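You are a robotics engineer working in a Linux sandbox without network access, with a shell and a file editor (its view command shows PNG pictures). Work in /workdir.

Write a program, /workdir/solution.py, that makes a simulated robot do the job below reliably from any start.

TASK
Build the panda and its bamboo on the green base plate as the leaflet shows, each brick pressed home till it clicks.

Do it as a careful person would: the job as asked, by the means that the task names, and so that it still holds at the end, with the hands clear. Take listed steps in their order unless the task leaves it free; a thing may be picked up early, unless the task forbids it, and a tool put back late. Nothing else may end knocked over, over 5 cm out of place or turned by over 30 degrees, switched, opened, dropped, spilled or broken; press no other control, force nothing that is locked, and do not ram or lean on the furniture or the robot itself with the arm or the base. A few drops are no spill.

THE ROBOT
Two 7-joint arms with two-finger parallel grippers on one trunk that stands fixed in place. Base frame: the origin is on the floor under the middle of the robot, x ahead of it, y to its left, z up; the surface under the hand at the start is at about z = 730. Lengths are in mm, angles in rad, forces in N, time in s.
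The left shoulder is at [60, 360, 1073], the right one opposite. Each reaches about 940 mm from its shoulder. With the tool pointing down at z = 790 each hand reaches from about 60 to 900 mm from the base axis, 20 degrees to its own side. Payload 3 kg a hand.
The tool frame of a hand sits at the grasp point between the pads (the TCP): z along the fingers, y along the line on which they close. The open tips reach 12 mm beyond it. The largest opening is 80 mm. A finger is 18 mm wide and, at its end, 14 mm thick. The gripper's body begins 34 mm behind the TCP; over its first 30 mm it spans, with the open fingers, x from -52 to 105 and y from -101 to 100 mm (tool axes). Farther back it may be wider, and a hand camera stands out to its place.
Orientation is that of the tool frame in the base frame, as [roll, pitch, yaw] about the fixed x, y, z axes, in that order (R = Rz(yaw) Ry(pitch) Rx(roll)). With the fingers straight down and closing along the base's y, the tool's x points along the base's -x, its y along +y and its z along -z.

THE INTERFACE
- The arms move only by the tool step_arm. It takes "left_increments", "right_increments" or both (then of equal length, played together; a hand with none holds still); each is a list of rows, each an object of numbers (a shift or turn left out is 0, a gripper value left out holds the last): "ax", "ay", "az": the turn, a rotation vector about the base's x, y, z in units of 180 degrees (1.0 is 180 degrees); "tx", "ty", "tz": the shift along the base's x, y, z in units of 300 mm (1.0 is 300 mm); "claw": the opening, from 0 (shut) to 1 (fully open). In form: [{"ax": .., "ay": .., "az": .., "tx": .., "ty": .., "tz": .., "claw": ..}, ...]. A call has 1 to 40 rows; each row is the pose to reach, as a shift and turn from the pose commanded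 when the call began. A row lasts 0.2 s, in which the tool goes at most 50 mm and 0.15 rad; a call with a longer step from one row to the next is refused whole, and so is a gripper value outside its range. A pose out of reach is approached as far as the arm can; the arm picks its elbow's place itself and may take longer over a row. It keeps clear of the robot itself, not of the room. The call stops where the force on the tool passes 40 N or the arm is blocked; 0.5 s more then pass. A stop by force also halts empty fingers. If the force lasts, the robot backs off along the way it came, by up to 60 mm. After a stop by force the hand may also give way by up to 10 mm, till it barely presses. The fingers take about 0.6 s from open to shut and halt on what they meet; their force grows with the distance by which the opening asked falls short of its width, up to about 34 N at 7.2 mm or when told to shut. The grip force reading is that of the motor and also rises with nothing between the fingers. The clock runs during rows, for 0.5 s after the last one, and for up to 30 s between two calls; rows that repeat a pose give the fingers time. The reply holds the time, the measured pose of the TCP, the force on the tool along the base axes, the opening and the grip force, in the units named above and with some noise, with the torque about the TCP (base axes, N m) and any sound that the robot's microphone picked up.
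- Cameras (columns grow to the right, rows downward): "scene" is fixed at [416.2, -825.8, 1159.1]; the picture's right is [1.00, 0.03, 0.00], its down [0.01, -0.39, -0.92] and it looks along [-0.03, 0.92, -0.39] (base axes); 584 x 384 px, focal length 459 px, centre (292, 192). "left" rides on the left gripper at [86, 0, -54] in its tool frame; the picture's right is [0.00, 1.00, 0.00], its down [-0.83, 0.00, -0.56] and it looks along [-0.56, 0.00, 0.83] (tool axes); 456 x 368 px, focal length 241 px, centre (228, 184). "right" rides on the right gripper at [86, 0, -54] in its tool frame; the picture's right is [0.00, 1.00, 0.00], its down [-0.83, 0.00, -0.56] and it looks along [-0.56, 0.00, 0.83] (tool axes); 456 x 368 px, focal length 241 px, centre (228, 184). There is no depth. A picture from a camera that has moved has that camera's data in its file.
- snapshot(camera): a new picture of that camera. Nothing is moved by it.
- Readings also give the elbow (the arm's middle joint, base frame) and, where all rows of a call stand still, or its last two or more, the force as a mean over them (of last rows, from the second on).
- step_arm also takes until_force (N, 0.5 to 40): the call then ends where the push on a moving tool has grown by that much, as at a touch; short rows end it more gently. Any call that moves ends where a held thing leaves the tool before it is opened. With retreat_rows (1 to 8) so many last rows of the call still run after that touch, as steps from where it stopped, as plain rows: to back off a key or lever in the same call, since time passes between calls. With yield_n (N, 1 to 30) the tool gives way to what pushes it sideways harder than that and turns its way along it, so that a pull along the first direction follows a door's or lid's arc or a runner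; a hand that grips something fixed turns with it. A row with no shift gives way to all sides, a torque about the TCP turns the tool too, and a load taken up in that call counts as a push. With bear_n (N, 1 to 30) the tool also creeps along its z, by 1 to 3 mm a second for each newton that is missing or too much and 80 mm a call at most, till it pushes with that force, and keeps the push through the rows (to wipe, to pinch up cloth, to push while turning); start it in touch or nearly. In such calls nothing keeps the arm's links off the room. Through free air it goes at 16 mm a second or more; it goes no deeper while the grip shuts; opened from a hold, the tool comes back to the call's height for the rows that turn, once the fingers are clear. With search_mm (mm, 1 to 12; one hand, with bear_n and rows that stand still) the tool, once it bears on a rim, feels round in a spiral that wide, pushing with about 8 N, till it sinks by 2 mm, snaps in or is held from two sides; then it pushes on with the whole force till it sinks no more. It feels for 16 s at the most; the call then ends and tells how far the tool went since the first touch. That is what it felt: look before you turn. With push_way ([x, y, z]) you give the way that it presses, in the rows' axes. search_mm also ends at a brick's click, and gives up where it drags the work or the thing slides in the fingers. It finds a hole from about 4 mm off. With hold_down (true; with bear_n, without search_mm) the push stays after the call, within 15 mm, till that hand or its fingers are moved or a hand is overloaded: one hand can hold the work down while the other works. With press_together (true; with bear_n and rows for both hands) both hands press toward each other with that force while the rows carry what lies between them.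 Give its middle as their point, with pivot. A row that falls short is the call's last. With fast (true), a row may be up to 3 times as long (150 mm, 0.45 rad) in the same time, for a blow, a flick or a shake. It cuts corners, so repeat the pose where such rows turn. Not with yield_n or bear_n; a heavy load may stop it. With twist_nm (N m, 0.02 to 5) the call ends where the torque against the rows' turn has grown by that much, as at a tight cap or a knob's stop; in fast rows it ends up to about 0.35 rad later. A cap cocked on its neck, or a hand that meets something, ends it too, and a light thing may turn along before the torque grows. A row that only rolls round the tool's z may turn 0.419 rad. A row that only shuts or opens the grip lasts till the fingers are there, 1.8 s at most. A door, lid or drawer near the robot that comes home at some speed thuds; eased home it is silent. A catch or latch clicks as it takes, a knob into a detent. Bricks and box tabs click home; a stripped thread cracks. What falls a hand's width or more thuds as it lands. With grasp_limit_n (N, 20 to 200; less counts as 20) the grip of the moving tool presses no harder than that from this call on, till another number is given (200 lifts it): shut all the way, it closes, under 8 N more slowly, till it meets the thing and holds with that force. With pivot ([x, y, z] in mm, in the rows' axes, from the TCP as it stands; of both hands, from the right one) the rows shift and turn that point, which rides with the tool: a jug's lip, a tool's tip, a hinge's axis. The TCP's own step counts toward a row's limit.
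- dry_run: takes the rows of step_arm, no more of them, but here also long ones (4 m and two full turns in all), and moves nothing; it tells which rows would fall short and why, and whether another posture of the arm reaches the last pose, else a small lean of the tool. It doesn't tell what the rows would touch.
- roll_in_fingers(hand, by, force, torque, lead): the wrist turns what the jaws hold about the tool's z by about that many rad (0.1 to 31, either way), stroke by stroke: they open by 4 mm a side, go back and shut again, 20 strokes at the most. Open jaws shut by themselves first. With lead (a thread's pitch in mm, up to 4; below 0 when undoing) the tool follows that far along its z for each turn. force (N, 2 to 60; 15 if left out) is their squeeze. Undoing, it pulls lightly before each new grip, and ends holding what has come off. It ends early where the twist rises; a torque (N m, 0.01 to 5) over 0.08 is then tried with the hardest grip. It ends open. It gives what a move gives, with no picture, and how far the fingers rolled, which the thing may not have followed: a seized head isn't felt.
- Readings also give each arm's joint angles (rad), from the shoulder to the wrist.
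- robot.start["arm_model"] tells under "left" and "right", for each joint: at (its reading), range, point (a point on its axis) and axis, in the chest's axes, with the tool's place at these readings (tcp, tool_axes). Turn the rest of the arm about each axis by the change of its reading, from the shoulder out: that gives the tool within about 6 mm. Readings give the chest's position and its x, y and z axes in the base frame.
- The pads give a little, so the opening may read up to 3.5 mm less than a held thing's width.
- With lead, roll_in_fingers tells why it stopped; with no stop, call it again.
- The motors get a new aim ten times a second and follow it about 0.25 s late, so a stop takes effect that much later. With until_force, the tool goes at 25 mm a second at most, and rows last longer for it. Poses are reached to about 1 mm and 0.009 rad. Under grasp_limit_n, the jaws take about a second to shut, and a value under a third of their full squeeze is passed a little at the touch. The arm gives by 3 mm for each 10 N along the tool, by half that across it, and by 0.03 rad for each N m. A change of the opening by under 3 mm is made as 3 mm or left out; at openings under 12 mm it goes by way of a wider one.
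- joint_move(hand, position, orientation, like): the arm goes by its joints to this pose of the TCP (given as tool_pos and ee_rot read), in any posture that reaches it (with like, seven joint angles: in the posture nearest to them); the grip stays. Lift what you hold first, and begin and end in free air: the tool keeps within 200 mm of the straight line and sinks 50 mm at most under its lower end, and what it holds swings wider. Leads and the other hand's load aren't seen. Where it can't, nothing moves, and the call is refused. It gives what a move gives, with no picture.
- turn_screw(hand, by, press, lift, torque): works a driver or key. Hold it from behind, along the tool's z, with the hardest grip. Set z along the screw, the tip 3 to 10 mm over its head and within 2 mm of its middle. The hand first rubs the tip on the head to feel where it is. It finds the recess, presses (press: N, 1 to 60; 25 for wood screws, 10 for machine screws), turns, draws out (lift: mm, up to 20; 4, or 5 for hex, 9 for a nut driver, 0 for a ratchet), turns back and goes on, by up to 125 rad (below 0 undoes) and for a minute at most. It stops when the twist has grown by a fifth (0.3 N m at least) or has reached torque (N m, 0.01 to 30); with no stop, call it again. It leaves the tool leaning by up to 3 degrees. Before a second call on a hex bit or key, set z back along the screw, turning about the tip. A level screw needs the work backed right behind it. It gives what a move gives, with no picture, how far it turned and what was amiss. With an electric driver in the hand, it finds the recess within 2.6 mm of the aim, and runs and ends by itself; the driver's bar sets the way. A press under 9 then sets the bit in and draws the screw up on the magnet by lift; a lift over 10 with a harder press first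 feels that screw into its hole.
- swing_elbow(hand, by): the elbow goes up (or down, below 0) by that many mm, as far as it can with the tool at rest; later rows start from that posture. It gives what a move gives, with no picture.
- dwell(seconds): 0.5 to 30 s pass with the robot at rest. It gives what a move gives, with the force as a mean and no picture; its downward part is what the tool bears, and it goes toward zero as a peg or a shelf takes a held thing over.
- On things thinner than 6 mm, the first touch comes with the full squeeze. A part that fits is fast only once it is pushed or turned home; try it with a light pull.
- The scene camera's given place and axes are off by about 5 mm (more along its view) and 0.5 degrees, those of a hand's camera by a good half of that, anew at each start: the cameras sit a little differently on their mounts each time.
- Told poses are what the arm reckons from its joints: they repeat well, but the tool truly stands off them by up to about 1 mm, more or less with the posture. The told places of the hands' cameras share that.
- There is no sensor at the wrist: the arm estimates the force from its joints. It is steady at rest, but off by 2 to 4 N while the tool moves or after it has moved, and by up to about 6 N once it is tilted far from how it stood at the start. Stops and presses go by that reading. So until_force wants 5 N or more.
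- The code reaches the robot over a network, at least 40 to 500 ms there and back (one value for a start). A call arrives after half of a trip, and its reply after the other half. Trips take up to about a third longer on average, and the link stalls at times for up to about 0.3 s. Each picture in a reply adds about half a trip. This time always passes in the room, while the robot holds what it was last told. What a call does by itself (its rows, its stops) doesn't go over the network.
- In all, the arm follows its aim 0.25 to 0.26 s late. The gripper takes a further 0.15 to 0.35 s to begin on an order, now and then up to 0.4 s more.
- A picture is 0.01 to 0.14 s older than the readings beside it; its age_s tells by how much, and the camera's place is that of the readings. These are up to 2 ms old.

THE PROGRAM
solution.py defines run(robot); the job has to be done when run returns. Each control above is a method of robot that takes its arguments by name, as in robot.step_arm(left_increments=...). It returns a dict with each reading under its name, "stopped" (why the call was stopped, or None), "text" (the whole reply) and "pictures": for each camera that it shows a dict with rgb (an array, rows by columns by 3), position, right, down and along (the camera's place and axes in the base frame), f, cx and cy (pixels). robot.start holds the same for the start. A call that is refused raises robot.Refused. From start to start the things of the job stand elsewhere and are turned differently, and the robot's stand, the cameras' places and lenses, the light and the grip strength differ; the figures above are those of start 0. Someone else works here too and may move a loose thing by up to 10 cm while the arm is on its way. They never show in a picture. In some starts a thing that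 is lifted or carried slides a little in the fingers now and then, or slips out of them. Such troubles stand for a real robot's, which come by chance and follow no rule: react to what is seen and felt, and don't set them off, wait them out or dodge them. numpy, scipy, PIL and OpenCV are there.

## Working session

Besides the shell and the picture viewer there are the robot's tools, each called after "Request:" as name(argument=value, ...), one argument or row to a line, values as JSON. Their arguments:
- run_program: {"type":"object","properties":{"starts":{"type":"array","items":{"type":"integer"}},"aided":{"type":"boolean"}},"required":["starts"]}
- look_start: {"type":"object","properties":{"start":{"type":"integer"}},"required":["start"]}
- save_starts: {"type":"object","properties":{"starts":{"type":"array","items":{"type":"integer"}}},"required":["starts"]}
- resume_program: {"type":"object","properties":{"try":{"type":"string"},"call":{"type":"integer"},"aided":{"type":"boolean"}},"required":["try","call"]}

Start 0 reads:
time: 0.0
left_tool_pos: [467.5, 219.7, 980.0]
left_ee_rot: [3.14, 0.0, 3.14]
left_wrist_force: [0.0, 0.0, 0.0]
left_moment: [0.0, 0.0, 0.0]
left_gripper_width: 80.2
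left_grasp_force: 0.0
left_joint angles: [0.215, -0.218, 0.119, 2.571, 0.035, 0.789, 0.304]
left_elbow: [69.0, 348.2, 1399.1]
right_tool_pos: [646.5, -186.6, 1073.4]
right_ee_rot: [3.141, 0.0, -3.142]
right_wrist_force: [0.0, 0.0, 0.0]
right_moment: [0.0, 0.0, 0.0]
right_gripper_width: 80.2
right_grasp_force: 0.0
right_joint angles: [0.218, 0.19, 0.075, 1.817, -0.016, 1.134, 0.298]
right_elbow: [195.9, -323.9, 1367.9]
chest position: [-0.0, -0.1, 1072.8]
chest axes: [[1.0, 0.0004, 0.0], [-0.0004, 1.0, 0.0], [0.0, 0.0, 1.0]]
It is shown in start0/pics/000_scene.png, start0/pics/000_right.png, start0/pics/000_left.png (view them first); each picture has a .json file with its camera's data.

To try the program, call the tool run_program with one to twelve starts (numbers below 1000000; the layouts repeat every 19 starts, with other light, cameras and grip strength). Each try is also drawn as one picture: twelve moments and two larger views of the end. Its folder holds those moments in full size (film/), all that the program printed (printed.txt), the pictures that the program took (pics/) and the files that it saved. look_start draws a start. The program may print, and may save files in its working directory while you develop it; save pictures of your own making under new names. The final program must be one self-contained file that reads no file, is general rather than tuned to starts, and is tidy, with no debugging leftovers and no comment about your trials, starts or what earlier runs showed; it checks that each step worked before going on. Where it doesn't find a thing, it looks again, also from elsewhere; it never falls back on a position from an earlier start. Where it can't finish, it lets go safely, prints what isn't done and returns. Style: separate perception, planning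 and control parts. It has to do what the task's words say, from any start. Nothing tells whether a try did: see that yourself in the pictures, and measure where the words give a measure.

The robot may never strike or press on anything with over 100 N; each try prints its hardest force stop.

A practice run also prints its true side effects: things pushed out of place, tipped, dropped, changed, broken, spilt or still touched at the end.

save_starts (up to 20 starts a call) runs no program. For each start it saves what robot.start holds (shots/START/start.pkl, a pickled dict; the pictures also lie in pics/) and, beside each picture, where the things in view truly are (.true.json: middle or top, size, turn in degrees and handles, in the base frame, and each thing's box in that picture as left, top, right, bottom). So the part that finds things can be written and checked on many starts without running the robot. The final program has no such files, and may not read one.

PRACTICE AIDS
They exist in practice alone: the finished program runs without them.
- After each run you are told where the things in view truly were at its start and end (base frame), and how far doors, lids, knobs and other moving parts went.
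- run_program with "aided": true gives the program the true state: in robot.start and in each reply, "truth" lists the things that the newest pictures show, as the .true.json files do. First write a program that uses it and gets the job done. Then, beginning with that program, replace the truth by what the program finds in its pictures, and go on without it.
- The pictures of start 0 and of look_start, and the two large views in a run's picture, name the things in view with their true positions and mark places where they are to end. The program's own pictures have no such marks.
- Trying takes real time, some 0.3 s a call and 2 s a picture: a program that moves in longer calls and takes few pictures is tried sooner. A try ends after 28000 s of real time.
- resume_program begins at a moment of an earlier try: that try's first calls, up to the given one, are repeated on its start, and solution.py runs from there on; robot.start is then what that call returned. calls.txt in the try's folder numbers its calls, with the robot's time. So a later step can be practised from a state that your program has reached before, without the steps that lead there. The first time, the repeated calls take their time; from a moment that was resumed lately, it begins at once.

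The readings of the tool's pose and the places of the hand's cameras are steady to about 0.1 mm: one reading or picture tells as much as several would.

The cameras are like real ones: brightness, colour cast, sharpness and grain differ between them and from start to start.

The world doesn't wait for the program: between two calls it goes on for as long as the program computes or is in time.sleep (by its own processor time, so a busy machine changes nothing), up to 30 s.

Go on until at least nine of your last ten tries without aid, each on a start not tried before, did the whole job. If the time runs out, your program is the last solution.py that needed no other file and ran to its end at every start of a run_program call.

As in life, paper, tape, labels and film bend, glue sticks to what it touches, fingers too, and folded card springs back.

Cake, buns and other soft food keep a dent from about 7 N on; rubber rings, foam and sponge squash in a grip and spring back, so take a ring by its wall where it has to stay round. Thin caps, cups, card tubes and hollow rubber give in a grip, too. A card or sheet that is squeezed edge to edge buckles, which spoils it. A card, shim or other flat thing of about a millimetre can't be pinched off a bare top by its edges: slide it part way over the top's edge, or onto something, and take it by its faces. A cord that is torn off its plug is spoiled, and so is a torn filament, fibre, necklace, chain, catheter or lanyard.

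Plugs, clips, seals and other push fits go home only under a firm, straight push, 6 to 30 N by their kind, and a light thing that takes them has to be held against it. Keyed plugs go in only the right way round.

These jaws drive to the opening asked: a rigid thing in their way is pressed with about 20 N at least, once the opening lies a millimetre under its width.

```bash
cd /workdir; ls -laR . | head -50; cat start0/pics/*.json; nproc; free -g; python3 -c "import cv2, scipy, numpy, sys; print(cv2.__version__, scipy.__version__, numpy.__version__, sys.version)"
```

```text
.:
total 16
drwxr-xr-x  4 agent agent 4096 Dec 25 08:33 .
drwxr-xr-x 22 root  root  4096 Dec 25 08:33 ..
drwxr-xr-x  2 agent agent 4096 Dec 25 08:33 pics
drwxr-xr-x  3 agent agent 4096 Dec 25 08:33 start0

./pics:
total 8
drwxr-xr-x 2 agent agent 4096 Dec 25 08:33 .
drwxr-xr-x 4 agent agent 4096 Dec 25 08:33 ..

./start0:
total 12
drwxr-xr-x 3 agent agent 4096 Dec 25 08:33 .
drwxr-xr-x 4 agent agent 4096 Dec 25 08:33 ..
drwxr-xr-x 2 agent agent 4096 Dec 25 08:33 pics

./start0/pics:
total 824
drwxr-xr-x 2 agent agent   4096 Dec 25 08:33 .
drwxr-xr-x 3 agent agent   4096 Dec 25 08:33 ..
-rw-r--r-- 1 agent agent    190 Jan  1  1970 000_left.json
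-rw-r--r-- 1 agent agent 225223 Jan  1  1970 000_left.png
-rw-r--r-- 1 agent agent    192 Jan  1  1970 000_right.json
-rw-r--r-- 1 agent agent 238329 Jan  1  1970 000_right.png
-rw-r--r-- 1 agent agent    195 Jan  1  1970 000_scene.json
-rw-r--r-- 1 agent agent 353767 Jan  1  1970 000_scene.png
{"position": [381.5, 220.0, 1034.6], "right": [0.0021, 1.0, 0.0014], "down": [0.8271, -0.0025, 0.5621], "along": [0.5621, 0.0, -0.8271], "f": 241.4, "cx": 228.0, "cy": 184.0, "age_s": 0.038}{"position": [560.7, -188.2, 1128.6], "right": [0.0006, 1.0, 0.0005], "down": [0.8271, -0.0007, 0.562], "along": [0.562, 0.0001, -0.8271], "f": 241.4, "cx": 228.0, "cy": 184.0, "age_s": 0.037}{"position": [416.2, -825.8, 1159.1], "right": [0.9995, 0.0328, 0.0], "down": [0.0128, -0.389, -0.9211], "along": [-0.0302, 0.9206, -0.3892], "f": 459.0, "cx": 292.0, "cy": 192.0, "age_s": 0.087}2
               total        used        free      shared  buff/cache   available
Mem:               3           0           3           0           0           3
Swap:              0           0           0
4.12.0 1.16.1 2.3.5 3.13.15 (main, Aug  5 2026, 12:25:43) [GCC 15.3.0]
```

View /workdir/start0/pics/000_scene.png

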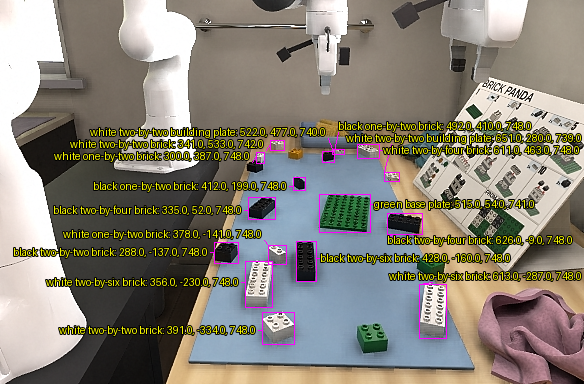

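View /workdir/start0/pics/000_right.png

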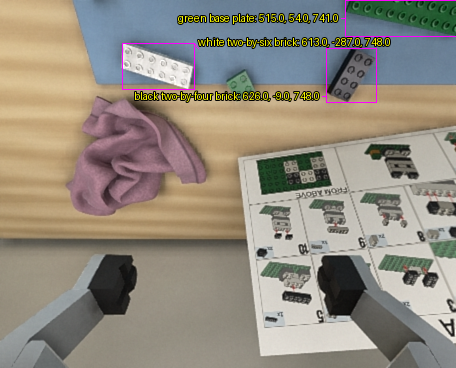

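View /workdir/start0/pics/000_left.png

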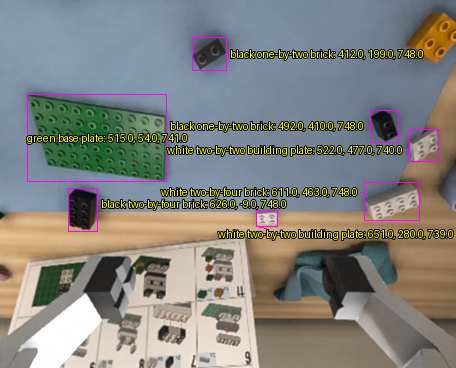

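Request:
save_starts(
  starts=[0,1,2,3,4,5,6,7,8,9,10,11,12,13,14,15,16,17,18],
)

```text
shots/0: start.pkl, pics/000_scene.true.json, pics/000_right.true.json, pics/000_left.true.json
shots/1: start.pkl, pics/000_scene.true.json, pics/000_right.true.json, pics/000_left.true.json
shots/2: start.pkl, pics/000_scene.true.json, pics/000_right.true.json, pics/000_left.true.json
shots/3: start.pkl, pics/000_scene.true.json, pics/000_right.true.json, pics/000_left.true.json
shots/4: start.pkl, pics/000_scene.true.json, pics/000_right.true.json, pics/000_left.true.json
shots/5: start.pkl, pics/000_scene.true.json, pics/000_right.true.json, pics/000_left.true.json
shots/6: start.pkl, pics/000_scene.true.json, pics/000_right.true.json, pics/000_left.true.json
shots/7: start.pkl, pics/000_scene.true.json, pics/000_right.true.json, pics/000_left.true.json
shots/8: start.pkl, pics/000_scene.true.json, pics/000_right.true.json, pics/000_left.true.json
shots/9: start.pkl, pics/000_scene.true.json, pics/000_right.true.json, pics/000_left.true.json
shots/10: start.pkl, pics/000_scene.true.json, pics/000_right.true.json, pics/000_left.true.json
shots/11: start.pkl, pics/000_scene.true.json, pics/000_right.true.json, pics/000_left.true.json
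shots/12: start.pkl, pics/000_scene.true.json, pics/000_right.true.json, pics/000_left.true.json
shots/13: start.pkl, pics/000_scene.true.json, pics/000_right.true.json, pics/000_left.true.json
shots/14: start.pkl, pics/000_scene.true.json, pics/000_right.true.json, pics/000_left.true.json
shots/15: start.pkl, pics/000_scene.true.json, pics/000_right.true.json, pics/000_left.true.json
shots/16: start.pkl, pics/000_scene.true.json, pics/000_right.true.json, pics/000_left.true.json
shots/17: start.pkl, pics/000_scene.true.json, pics/000_right.true.json, pics/000_left.true.json
shots/18: start.pkl, pics/000_scene.true.json, pics/000_right.true.json, pics/000_left.true.json
```

```bash
cd /workdir; ls -R shots/0; cat shots/0/pics/000_scene.true.json; echo; python3 -c "
import pickle
s=pickle.load(open('shots/0/start.pkl','rb'))
for k,v in s.items():
    if k=='pictures':
        for c,p in v.items(): print(c,{a:(b if a!='rgb' else b.shape) for a,b in p.items()})
    else: print(k,v)
"
```

```text
shots/0:
pics
start.pkl

shots/0/pics:
000_left.json
000_left.png
000_left.true.json
000_right.json
000_right.png
000_right.true.json
000_scene.json
000_scene.png
000_scene.true.json
{"time_s": 0.0, "things": [{"name": "green base plate", "centre": [515.0, 54.0, 741.0], "size": [160.0, 96.0, 11.0], "yaw": 80.0, "tilt": 0, "foot_top_z": [736.0, 747.0], "box": [319, 194, 370, 232]}, {"name": "white two-by-two brick", "centre": [341.0, 533.0, 742.0], "size": [32.0, 32.0, 23.0], "yaw": 34.0, "tilt": 0, "foot_top_z": [730.0, 753.0], "box": [270, 140, 284, 150]}, {"name": "black two-by-four brick", "centre": [335.0, 52.0, 748.0], "size": [64.0, 32.0, 23.0], "yaw": -112.0, "tilt": 0, "foot_top_z": [736.0, 759.0], "box": [248, 197, 275, 219]}, {"name": "black two-by-four brick", "centre":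 [626.0, -9.0, 748.0], "size": [64.0, 32.0, 23.0], "yaw": 160.0, "tilt": 0, "foot_top_z": [736.0, 759.0], "box": [387, 213, 422, 234]}, {"name": "white two-by-two building plate", "centre": [651.0, 280.0, 739.0], "size": [32.0, 32.0, 11.0], "yaw": 8.0, "tilt": 12, "foot_top_z": [730.0, 748.0], "box": [384, 172, 399, 181]}, {"name": "white two-by-two building plate", "centre": [522.0, 477.0, 740.0], "size": [32.0, 32.0, 11.0], "yaw": -57.0, "tilt": 12, "foot_top_z": [730.0, 750.0], "box": [332, 149, 344, 154]}, {"name": "white two-by-four brick", "centre": [611.0, 463.0, 748.0], "size": [64.0, 32.0, 23.0], "yaw": -60.0, "tilt": 0, "foot_top_z": [736.0, 759.0], "box": [357, 144, 379, 158]}, {"name": "black two-by-six brick", "centre": [428.0, -160.0, 748.0], "size": [96.0, 32.0, 23.0], "yaw": -89.0, "tilt": 0, "foot_top_z": [736.0, 759.0], "box": [296, 241, 316, 281]}, {"name": "white two-by-six brick", "centre": [356.0, -230.0, 748.0], "size": [96.0, 32.0, 23.0], "yaw": -91.0, "tilt": 0, "foot_top_z": [736.0, 759.0], "box": [245, 261, 272, 307]}, {"name": "white two-by-two brick", "centre": [391.0, -334.0, 748.0], "size": [32.0, 32.0, 23.0], "yaw": 122.0, "tilt": 0, "foot_top_z": [736.0, 759.0], "box": [262, 312, 294, 344]}, {"name": "black one-by-two brick", "centre": [492.0, 410.0, 748.0], "size": [32.0, 16.0, 23.0], "yaw": 35.0, "tilt": 0, "foot_top_z": [736.0, 759.0], "box": [322, 151, 334, 162]}, {"name": "black one-by-two brick", "centre": [412.0, 199.0, 748.0], "size": [32.0, 16.0, 23.0], "yaw": 119.0, "tilt": 0, "foot_top_z": [736.0, 759.0], "box": [293, 177, 305, 190]}, {"name": "white one-by-two brick", "centre": [378.0, -141.0, 748.0], "size": [32.0, 16.0, 23.0], "yaw": 130.0, "tilt": 0, "foot_top_z": [736.0, 759.0], "box": [268, 245, 286, 264]}, {"name": "white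 one-by-two brick", "centre": [300.0, 387.0, 748.0], "size": [32.0, 16.0, 23.0], "yaw": 78.0, "tilt": 0, "foot_top_z": [736.0, 759.0], "box": [256, 152, 264, 163]}, {"name": "white two-by-six brick", "centre": [613.0, -287.0, 748.0], "size": [96.0, 32.0, 23.0], "yaw": 73.0, "tilt": 0, "foot_top_z": [736.0, 759.0], "box": [419, 284, 446, 338]}, {"name": "black two-by-two brick", "centre": [288.0, -137.0, 748.0], "size": [32.0, 32.0, 23.0], "yaw": 76.0, "tilt": 0, "foot_top_z": [736.0, 759.0], "box": [214, 242, 238, 263]}]}
stopped None
text time: 0.0
left_tool_pos: [467.5, 219.7, 980.0]
left_ee_rot: [3.14, 0.0, 3.14]
left_wrist_force: [0.0, 0.0, 0.0]
left_moment: [0.0, 0.0, 0.0]
left_gripper_width: 80.2
left_grasp_force: 0.0
left_joint angles: [0.215, -0.218, 0.119, 2.571, 0.035, 0.789, 0.304]
left_elbow: [69.0, 348.2, 1399.1]
right_tool_pos: [646.5, -186.6, 1073.4]
right_ee_rot: [3.141, 0.0, -3.142]
right_wrist_force: [0.0, 0.0, 0.0]
right_moment: [0.0, 0.0, 0.0]
right_gripper_width: 80.2
right_grasp_force: 0.0
right_joint angles: [0.218, 0.19, 0.075, 1.817, -0.016, 1.134, 0.298]
right_elbow: [195.9, -323.9, 1367.9]
chest position: [-0.0, -0.1, 1072.8]
chest axes: [[1.0, 0.0004, 0.0], [-0.0004, 1.0, 0.0], [0.0, 0.0, 1.0]]
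time 0.0
left_tool_pos [467.5, 219.7, 980.0]
left_ee_rot [3.14, 0.0, 3.14]
left_wrist_force [0.0, 0.0, 0.0]
left_moment [0.0, 0.0, 0.0]
left_gripper_width 80.2
left_grasp_force 0.0
left_joint angles [0.215, -0.218, 0.119, 2.571, 0.035, 0.789, 0.304]
left_elbow [69.0, 348.2, 1399.1]
right_tool_pos [646.5, -186.6, 1073.4]
right_ee_rot [3.141, 0.0, -3.142]
right_wrist_force [0.0, 0.0, 0.0]
right_moment [0.0, 0.0, 0.0]
right_gripper_width 80.2
right_grasp_force 0.0
right_joint angles [0.218, 0.19, 0.075, 1.817, -0.016, 1.134, 0.298]
right_elbow [195.9, -323.9, 1367.9]
chest position [-0.0, -0.1, 1072.8]
chest axes [[1.0, 0.0004, 0.0], [-0.0004, 1.0, 0.0], [0.0, 0.0, 1.0]]
scene {'position': array([ 416.2, -825.8, 1159.1]), 'right': array([0.9995, 0.0328, 0.    ]), 'down': array([ 0.0128, -0.389 , -0.9211]), 'along': array([-0.0302,  0.9206, -0.3892]), 'f': 459.0, 'cx': 292.0, 'cy': 192.0, 'age_s': 0.087, 'rgb': (384, 584, 3)}
right {'position': array([ 560.7, -188.2, 1128.6]), 'right': array([6.e-04, 1.e+00, 5.e-04]), 'down': array([ 8.271e-01, -7.000e-04,  5.620e-01]), 'along': array([ 5.620e-01,  1.000e-04, -8.271e-01]), 'f': 241.4, 'cx': 228.0, 'cy': 184.0, 'age_s': 0.037, 'rgb': (368, 456, 3)}
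left {'position': array([ 381.5,  220. , 1034.6]), 'right': array([0.0021, 1.    , 0.0014]), 'down': array([ 0.8271, -0.0025,  0.5621]), 'along': array([ 0.5621,  0.    , -0.8271]), 'f': 241.4, 'cx': 228.0, 'cy': 184.0, 'age_s': 0.038, 'rgb': (368, 456, 3)}
arm_model {'left': {'at': [0.2145, -0.21852, 0.11921, 2.57, 0.03473, 0.78906, 0.30456], 'range': [[-2.86234, 2.86234], [-1.72788, 1.72788], [-2.86234, 2.86234], [0.10472, 3.03687], [-2.86234, 2.86234], [-0.57596, 3.12414], [-3.64774, 2.07694]], 'point': [[60.0, 360.0, 0.0], [60.0, 360.0, 0.0], [-6.9, 374.6, 308.5], [69.1, 348.0, 326.2], [383.5, 245.7, 114.2], [383.5, 245.7, 114.2], [467.4, 219.3, 7.2]], 'axis': [[0.0, 0.0, -1.0], [0.2129, 0.9771, 0.0], [0.2118, -0.0462, -0.9762], [0.3248, 0.9454, 0.0258], [-0.6768, 0.2133, 0.7046], [0.3017, 0.9534, 0.0011], [-0.0003, -0.0011, 1.0]], 'slides': [False, False, False, False, False, False, False], 'tcp': [467.5, 219.4, -92.8], 'tool_axes': [[-1.0, 0.0019, -0.0003], [0.0019, 1.0, 0.0011], [0.0003, 0.0011, -1.0]]}, 'right': {'at': [0.21747, 0.19007, 0.07487, 1.81759, -0.01553, 1.13464, 0.29793], 'range': [[-2.86234, 2.86234], [-1.72788, 1.72788], [-2.86234, 2.86234], [0.10472, 3.03687], [-2.86234, 2.86234], [-0.57596, 3.12414], [-3.64774, 2.07694]], 'point': [[60.0, -360.0, 0.0], [60.0, -360.0, 0.0], [118.3, -347.1, 310.3], [195.8, -323.7, 294.8], [562.3, -212.6, 207.3], [562.3, -212.6, 207.3], [646.4, -186.7, 100.3]], 'axis': [[0.0, 0.0, 1.0], [-0.2158, 0.9764, 0.0], [0.1844, 0.0408, 0.982], [-0.287, 0.9578, 0.0141], [0.8665, 0.2659, -0.4225], [-0.2933, 0.956, 0.0001], [0.0, 0.0001, -1.0]], 'slides': [False, False, False, False, False, False, False], 'tcp': [646.4, -186.7, 0.3], 'tool_axes': [[-1.0, 0.0003, 0.0], [0.0002, 1.0, 0.0001], [0.0, 0.0001, -1.0]]}}
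```

```bash
cd /workdir; mkdir -p v; python3 -c "
import pickle, numpy as np, cv2
S=[pickle.load(open(f'shots/{i}/start.pkl','rb')) for i in range(19)]
for k in range(0,19,6):
    ims=[S[i]['pictures']['scene']['rgb'] for i in range(k,min(k+6,19))]
    while len(ims)<6: ims.append(np.zeros_like(ims[0]))
    im=np.vstack([np.hstack(ims[:3]),np.hstack(ims[3:])])
    cv2.imwrite(f'v/scene{k}.png',im[...,::-1])
for i,s in enumerate(S):
    p=s['pictures']
    print(i,s['left_tool_pos'],s['left_ee_rot'],s['right_tool_pos'],s['right_ee_rot'],s['chest position'],p['scene']['position'],p['scene']['f'],p['left']['f'],p['right']['f'],p['scene']['rgb'].shape,p['left']['rgb'].shape)
im=S[0]['pictures']['scene']['rgb']
cv2.imwrite('v/s0.png',cv2.resize(im,None,fx=3,fy=3,interpolation=cv2.INTER_CUBIC)[...,::-1])
im=S[0]['pictures']['right']['rgb']
cv2.imwrite('v/r0.png',cv2.resize(im[::-1,::-1],None,fx=3,fy=3,interpolation=cv2.INTER_CUBIC)[...,::-1])
"
```

```text
0 [467.5, 219.7, 980.0] [3.14, 0.0, 3.14] [646.5, -186.6, 1073.4] [3.141, 0.0, -3.142] [-0.0, -0.1, 1072.8] [ 416.2 -825.8 1159.1] 459.0 241.4 241.4 (384, 584, 3) (368, 456, 3)
1 [474.7, 278.0, 1077.4] [-3.142, 0.0, 3.142] [478.6, -192.8, 1043.9] [-3.142, 0.0, 3.142] [-0.1, -0.0, 1073.0] [ 216.5 -283.7 2163.1] 527.5 241.4 241.4 (384, 584, 3) (368, 456, 3)
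2 [576.6, 228.8, 1057.3] [-3.141, 0.0, 3.141] [607.4, -230.8, 1036.0] [3.141, 0.0, 3.141] [-0.1, -0.1, 1073.1] [ 219.8  -71.8 1831.2] 367.4 241.4 241.4 (384, 584, 3) (368, 456, 3)
3 [602.4, 239.8, 982.5] [-3.14, 0.0, 3.141] [585.9, -215.4, 977.1] [3.142, 0.0, -3.14] [0.0, 0.1, 1073.0] [ 353.7 -235.5 1812.4] 370.1 241.4 241.4 (384, 584, 3) (368, 456, 3)
4 [553.3, 286.2, 973.4] [-3.141, 0.0, 3.141] [545.0, -198.5, 1044.5] [-3.141, 0.0, -3.14] [0.0, 0.0, 1073.1] [  42.6 -694.  1285.6] 527.3 241.4 241.4 (384, 584, 3) (368, 456, 3)
5 [564.6, 368.9, 983.9] [-3.142, 0.0, -3.141] [583.9, -116.8, 986.8] [3.142, 0.0, -3.141] [-0.0, 0.1, 1073.0] [ 208.6   23.5 1866.3] 527.5 241.4 241.4 (384, 584, 3) (368, 456, 3)
6 [518.3, 276.7, 1075.5] [3.142, -0.002, -3.142] [656.4, -216.0, 1064.5] [-3.141, 0.0, -3.142] [0.1, 0.1, 1073.0] [ 194.   324.1 2157.7] 508.7 241.4 241.4 (384, 584, 3) (368, 456, 3)
7 [545.9, 214.2, 979.1] [-3.14, -0.001, -3.141] [532.4, -303.4, 1027.5] [-3.141, 0.0, -3.141] [-0.1, -0.1, 1073.0] [ 194.4  282.6 2179.3] 527.5 241.4 241.4 (384, 584, 3) (368, 456, 3)
8 [538.3, 6.6, 1012.0] [-3.141, 0.0, -3.14] [517.0, -436.8, 1006.6] [3.141, -0.002, -3.138] [0.0, 0.0, 1073.1] [   66.1 -1316.8  1154.8] 527.5 241.4 241.4 (384, 584, 3) (368, 456, 3)
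9 [517.2, 210.4, 1068.6] [3.142, -0.003, -3.141] [579.6, -160.3, 999.5] [-3.141, 0.0, -3.141] [0.1, -0.0, 1073.0] [ 177.3 -668.8 1433.3] 420.3 241.4 241.4 (384, 584, 3) (368, 456, 3)
10 [590.0, 189.2, 996.8] [3.141, -0.002, -3.14] [580.6, -306.3, 1011.1] [3.141, 0.0, -3.141] [0.1, -0.0, 1073.2] [  -33.5 -1078.6  1607. ] 527.5 241.4 241.4 (384, 584, 3) (368, 456, 3)
11 [416.2, 401.1, 984.4] [3.142, 0.0, 3.141] [481.1, -62.6, 1018.3] [-3.14, -0.002, 3.138] [-0.1, 0.1, 1073.0] [ 122.8 -619.3 1430. ] 456.4 241.4 241.4 (384, 584, 3) (368, 456, 3)
12 [536.3, 251.2, 1072.3] [-3.141, 0.003, -3.142] [626.7, -295.1, 1011.0] [-3.142, 0.0, 3.141] [0.0, 0.1, 1072.8] [ 208.  -118.1 1848.3] 464.0 241.4 241.4 (384, 584, 3) (368, 456, 3)
13 [461.0, 409.3, 983.6] [-3.142, 0.0, -3.142] [478.9, -76.2, 1027.2] [-3.141, 0.0, -3.14] [-0.1, 0.1, 1072.9] [ 287.7  -94.9 1834.7] 447.5 241.4 241.4 (384, 584, 3) (368, 456, 3)
14 [487.0, 263.4, 1065.9] [-3.141, 0.0, -3.141] [563.3, -204.6, 982.3] [-3.142, 0.0, 3.142] [-0.3, -0.0, 1073.1] [ 385.5 -224.9 1820.2] 463.7 241.4 241.4 (384, 584, 3) (368, 456, 3)
15 [489.8, 272.8, 1072.6] [-3.141, 0.001, 3.141] [628.7, -245.1, 1069.8] [-3.141, 0.0, 3.142] [0.1, 0.0, 1072.9] [ 209.2  -61.8 1841.4] 391.2 241.4 241.4 (384, 584, 3) (368, 456, 3)
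16 [605.5, 329.8, 986.8] [-3.14, 0.002, -3.141] [577.2, -196.8, 1043.4] [3.141, 0.0, -3.14] [-0.2, -0.0, 1072.9] [ 234.9   52.5 1849.9] 389.9 241.4 241.4 (384, 584, 3) (368, 456, 3)
17 [493.3, 329.0, 975.1] [-3.142, 0.0, 3.142] [654.6, -179.6, 1005.4] [-3.141, 0.0, 3.141] [-0.0, -0.0, 1073.1] [ 125.2 -610.5 1379.5] 471.0 241.4 241.4 (384, 584, 3) (368, 456, 3)
18 [409.6, 324.9, 1057.0] [-3.141, -0.001, -3.141] [520.3, -72.0, 1003.6] [-3.141, 0.0, -3.142] [0.0, 0.0, 1073.0] [  25.9  382.6 2110. ] 527.5 241.4 241.4 (384, 584, 3) (368, 456, 3)
```

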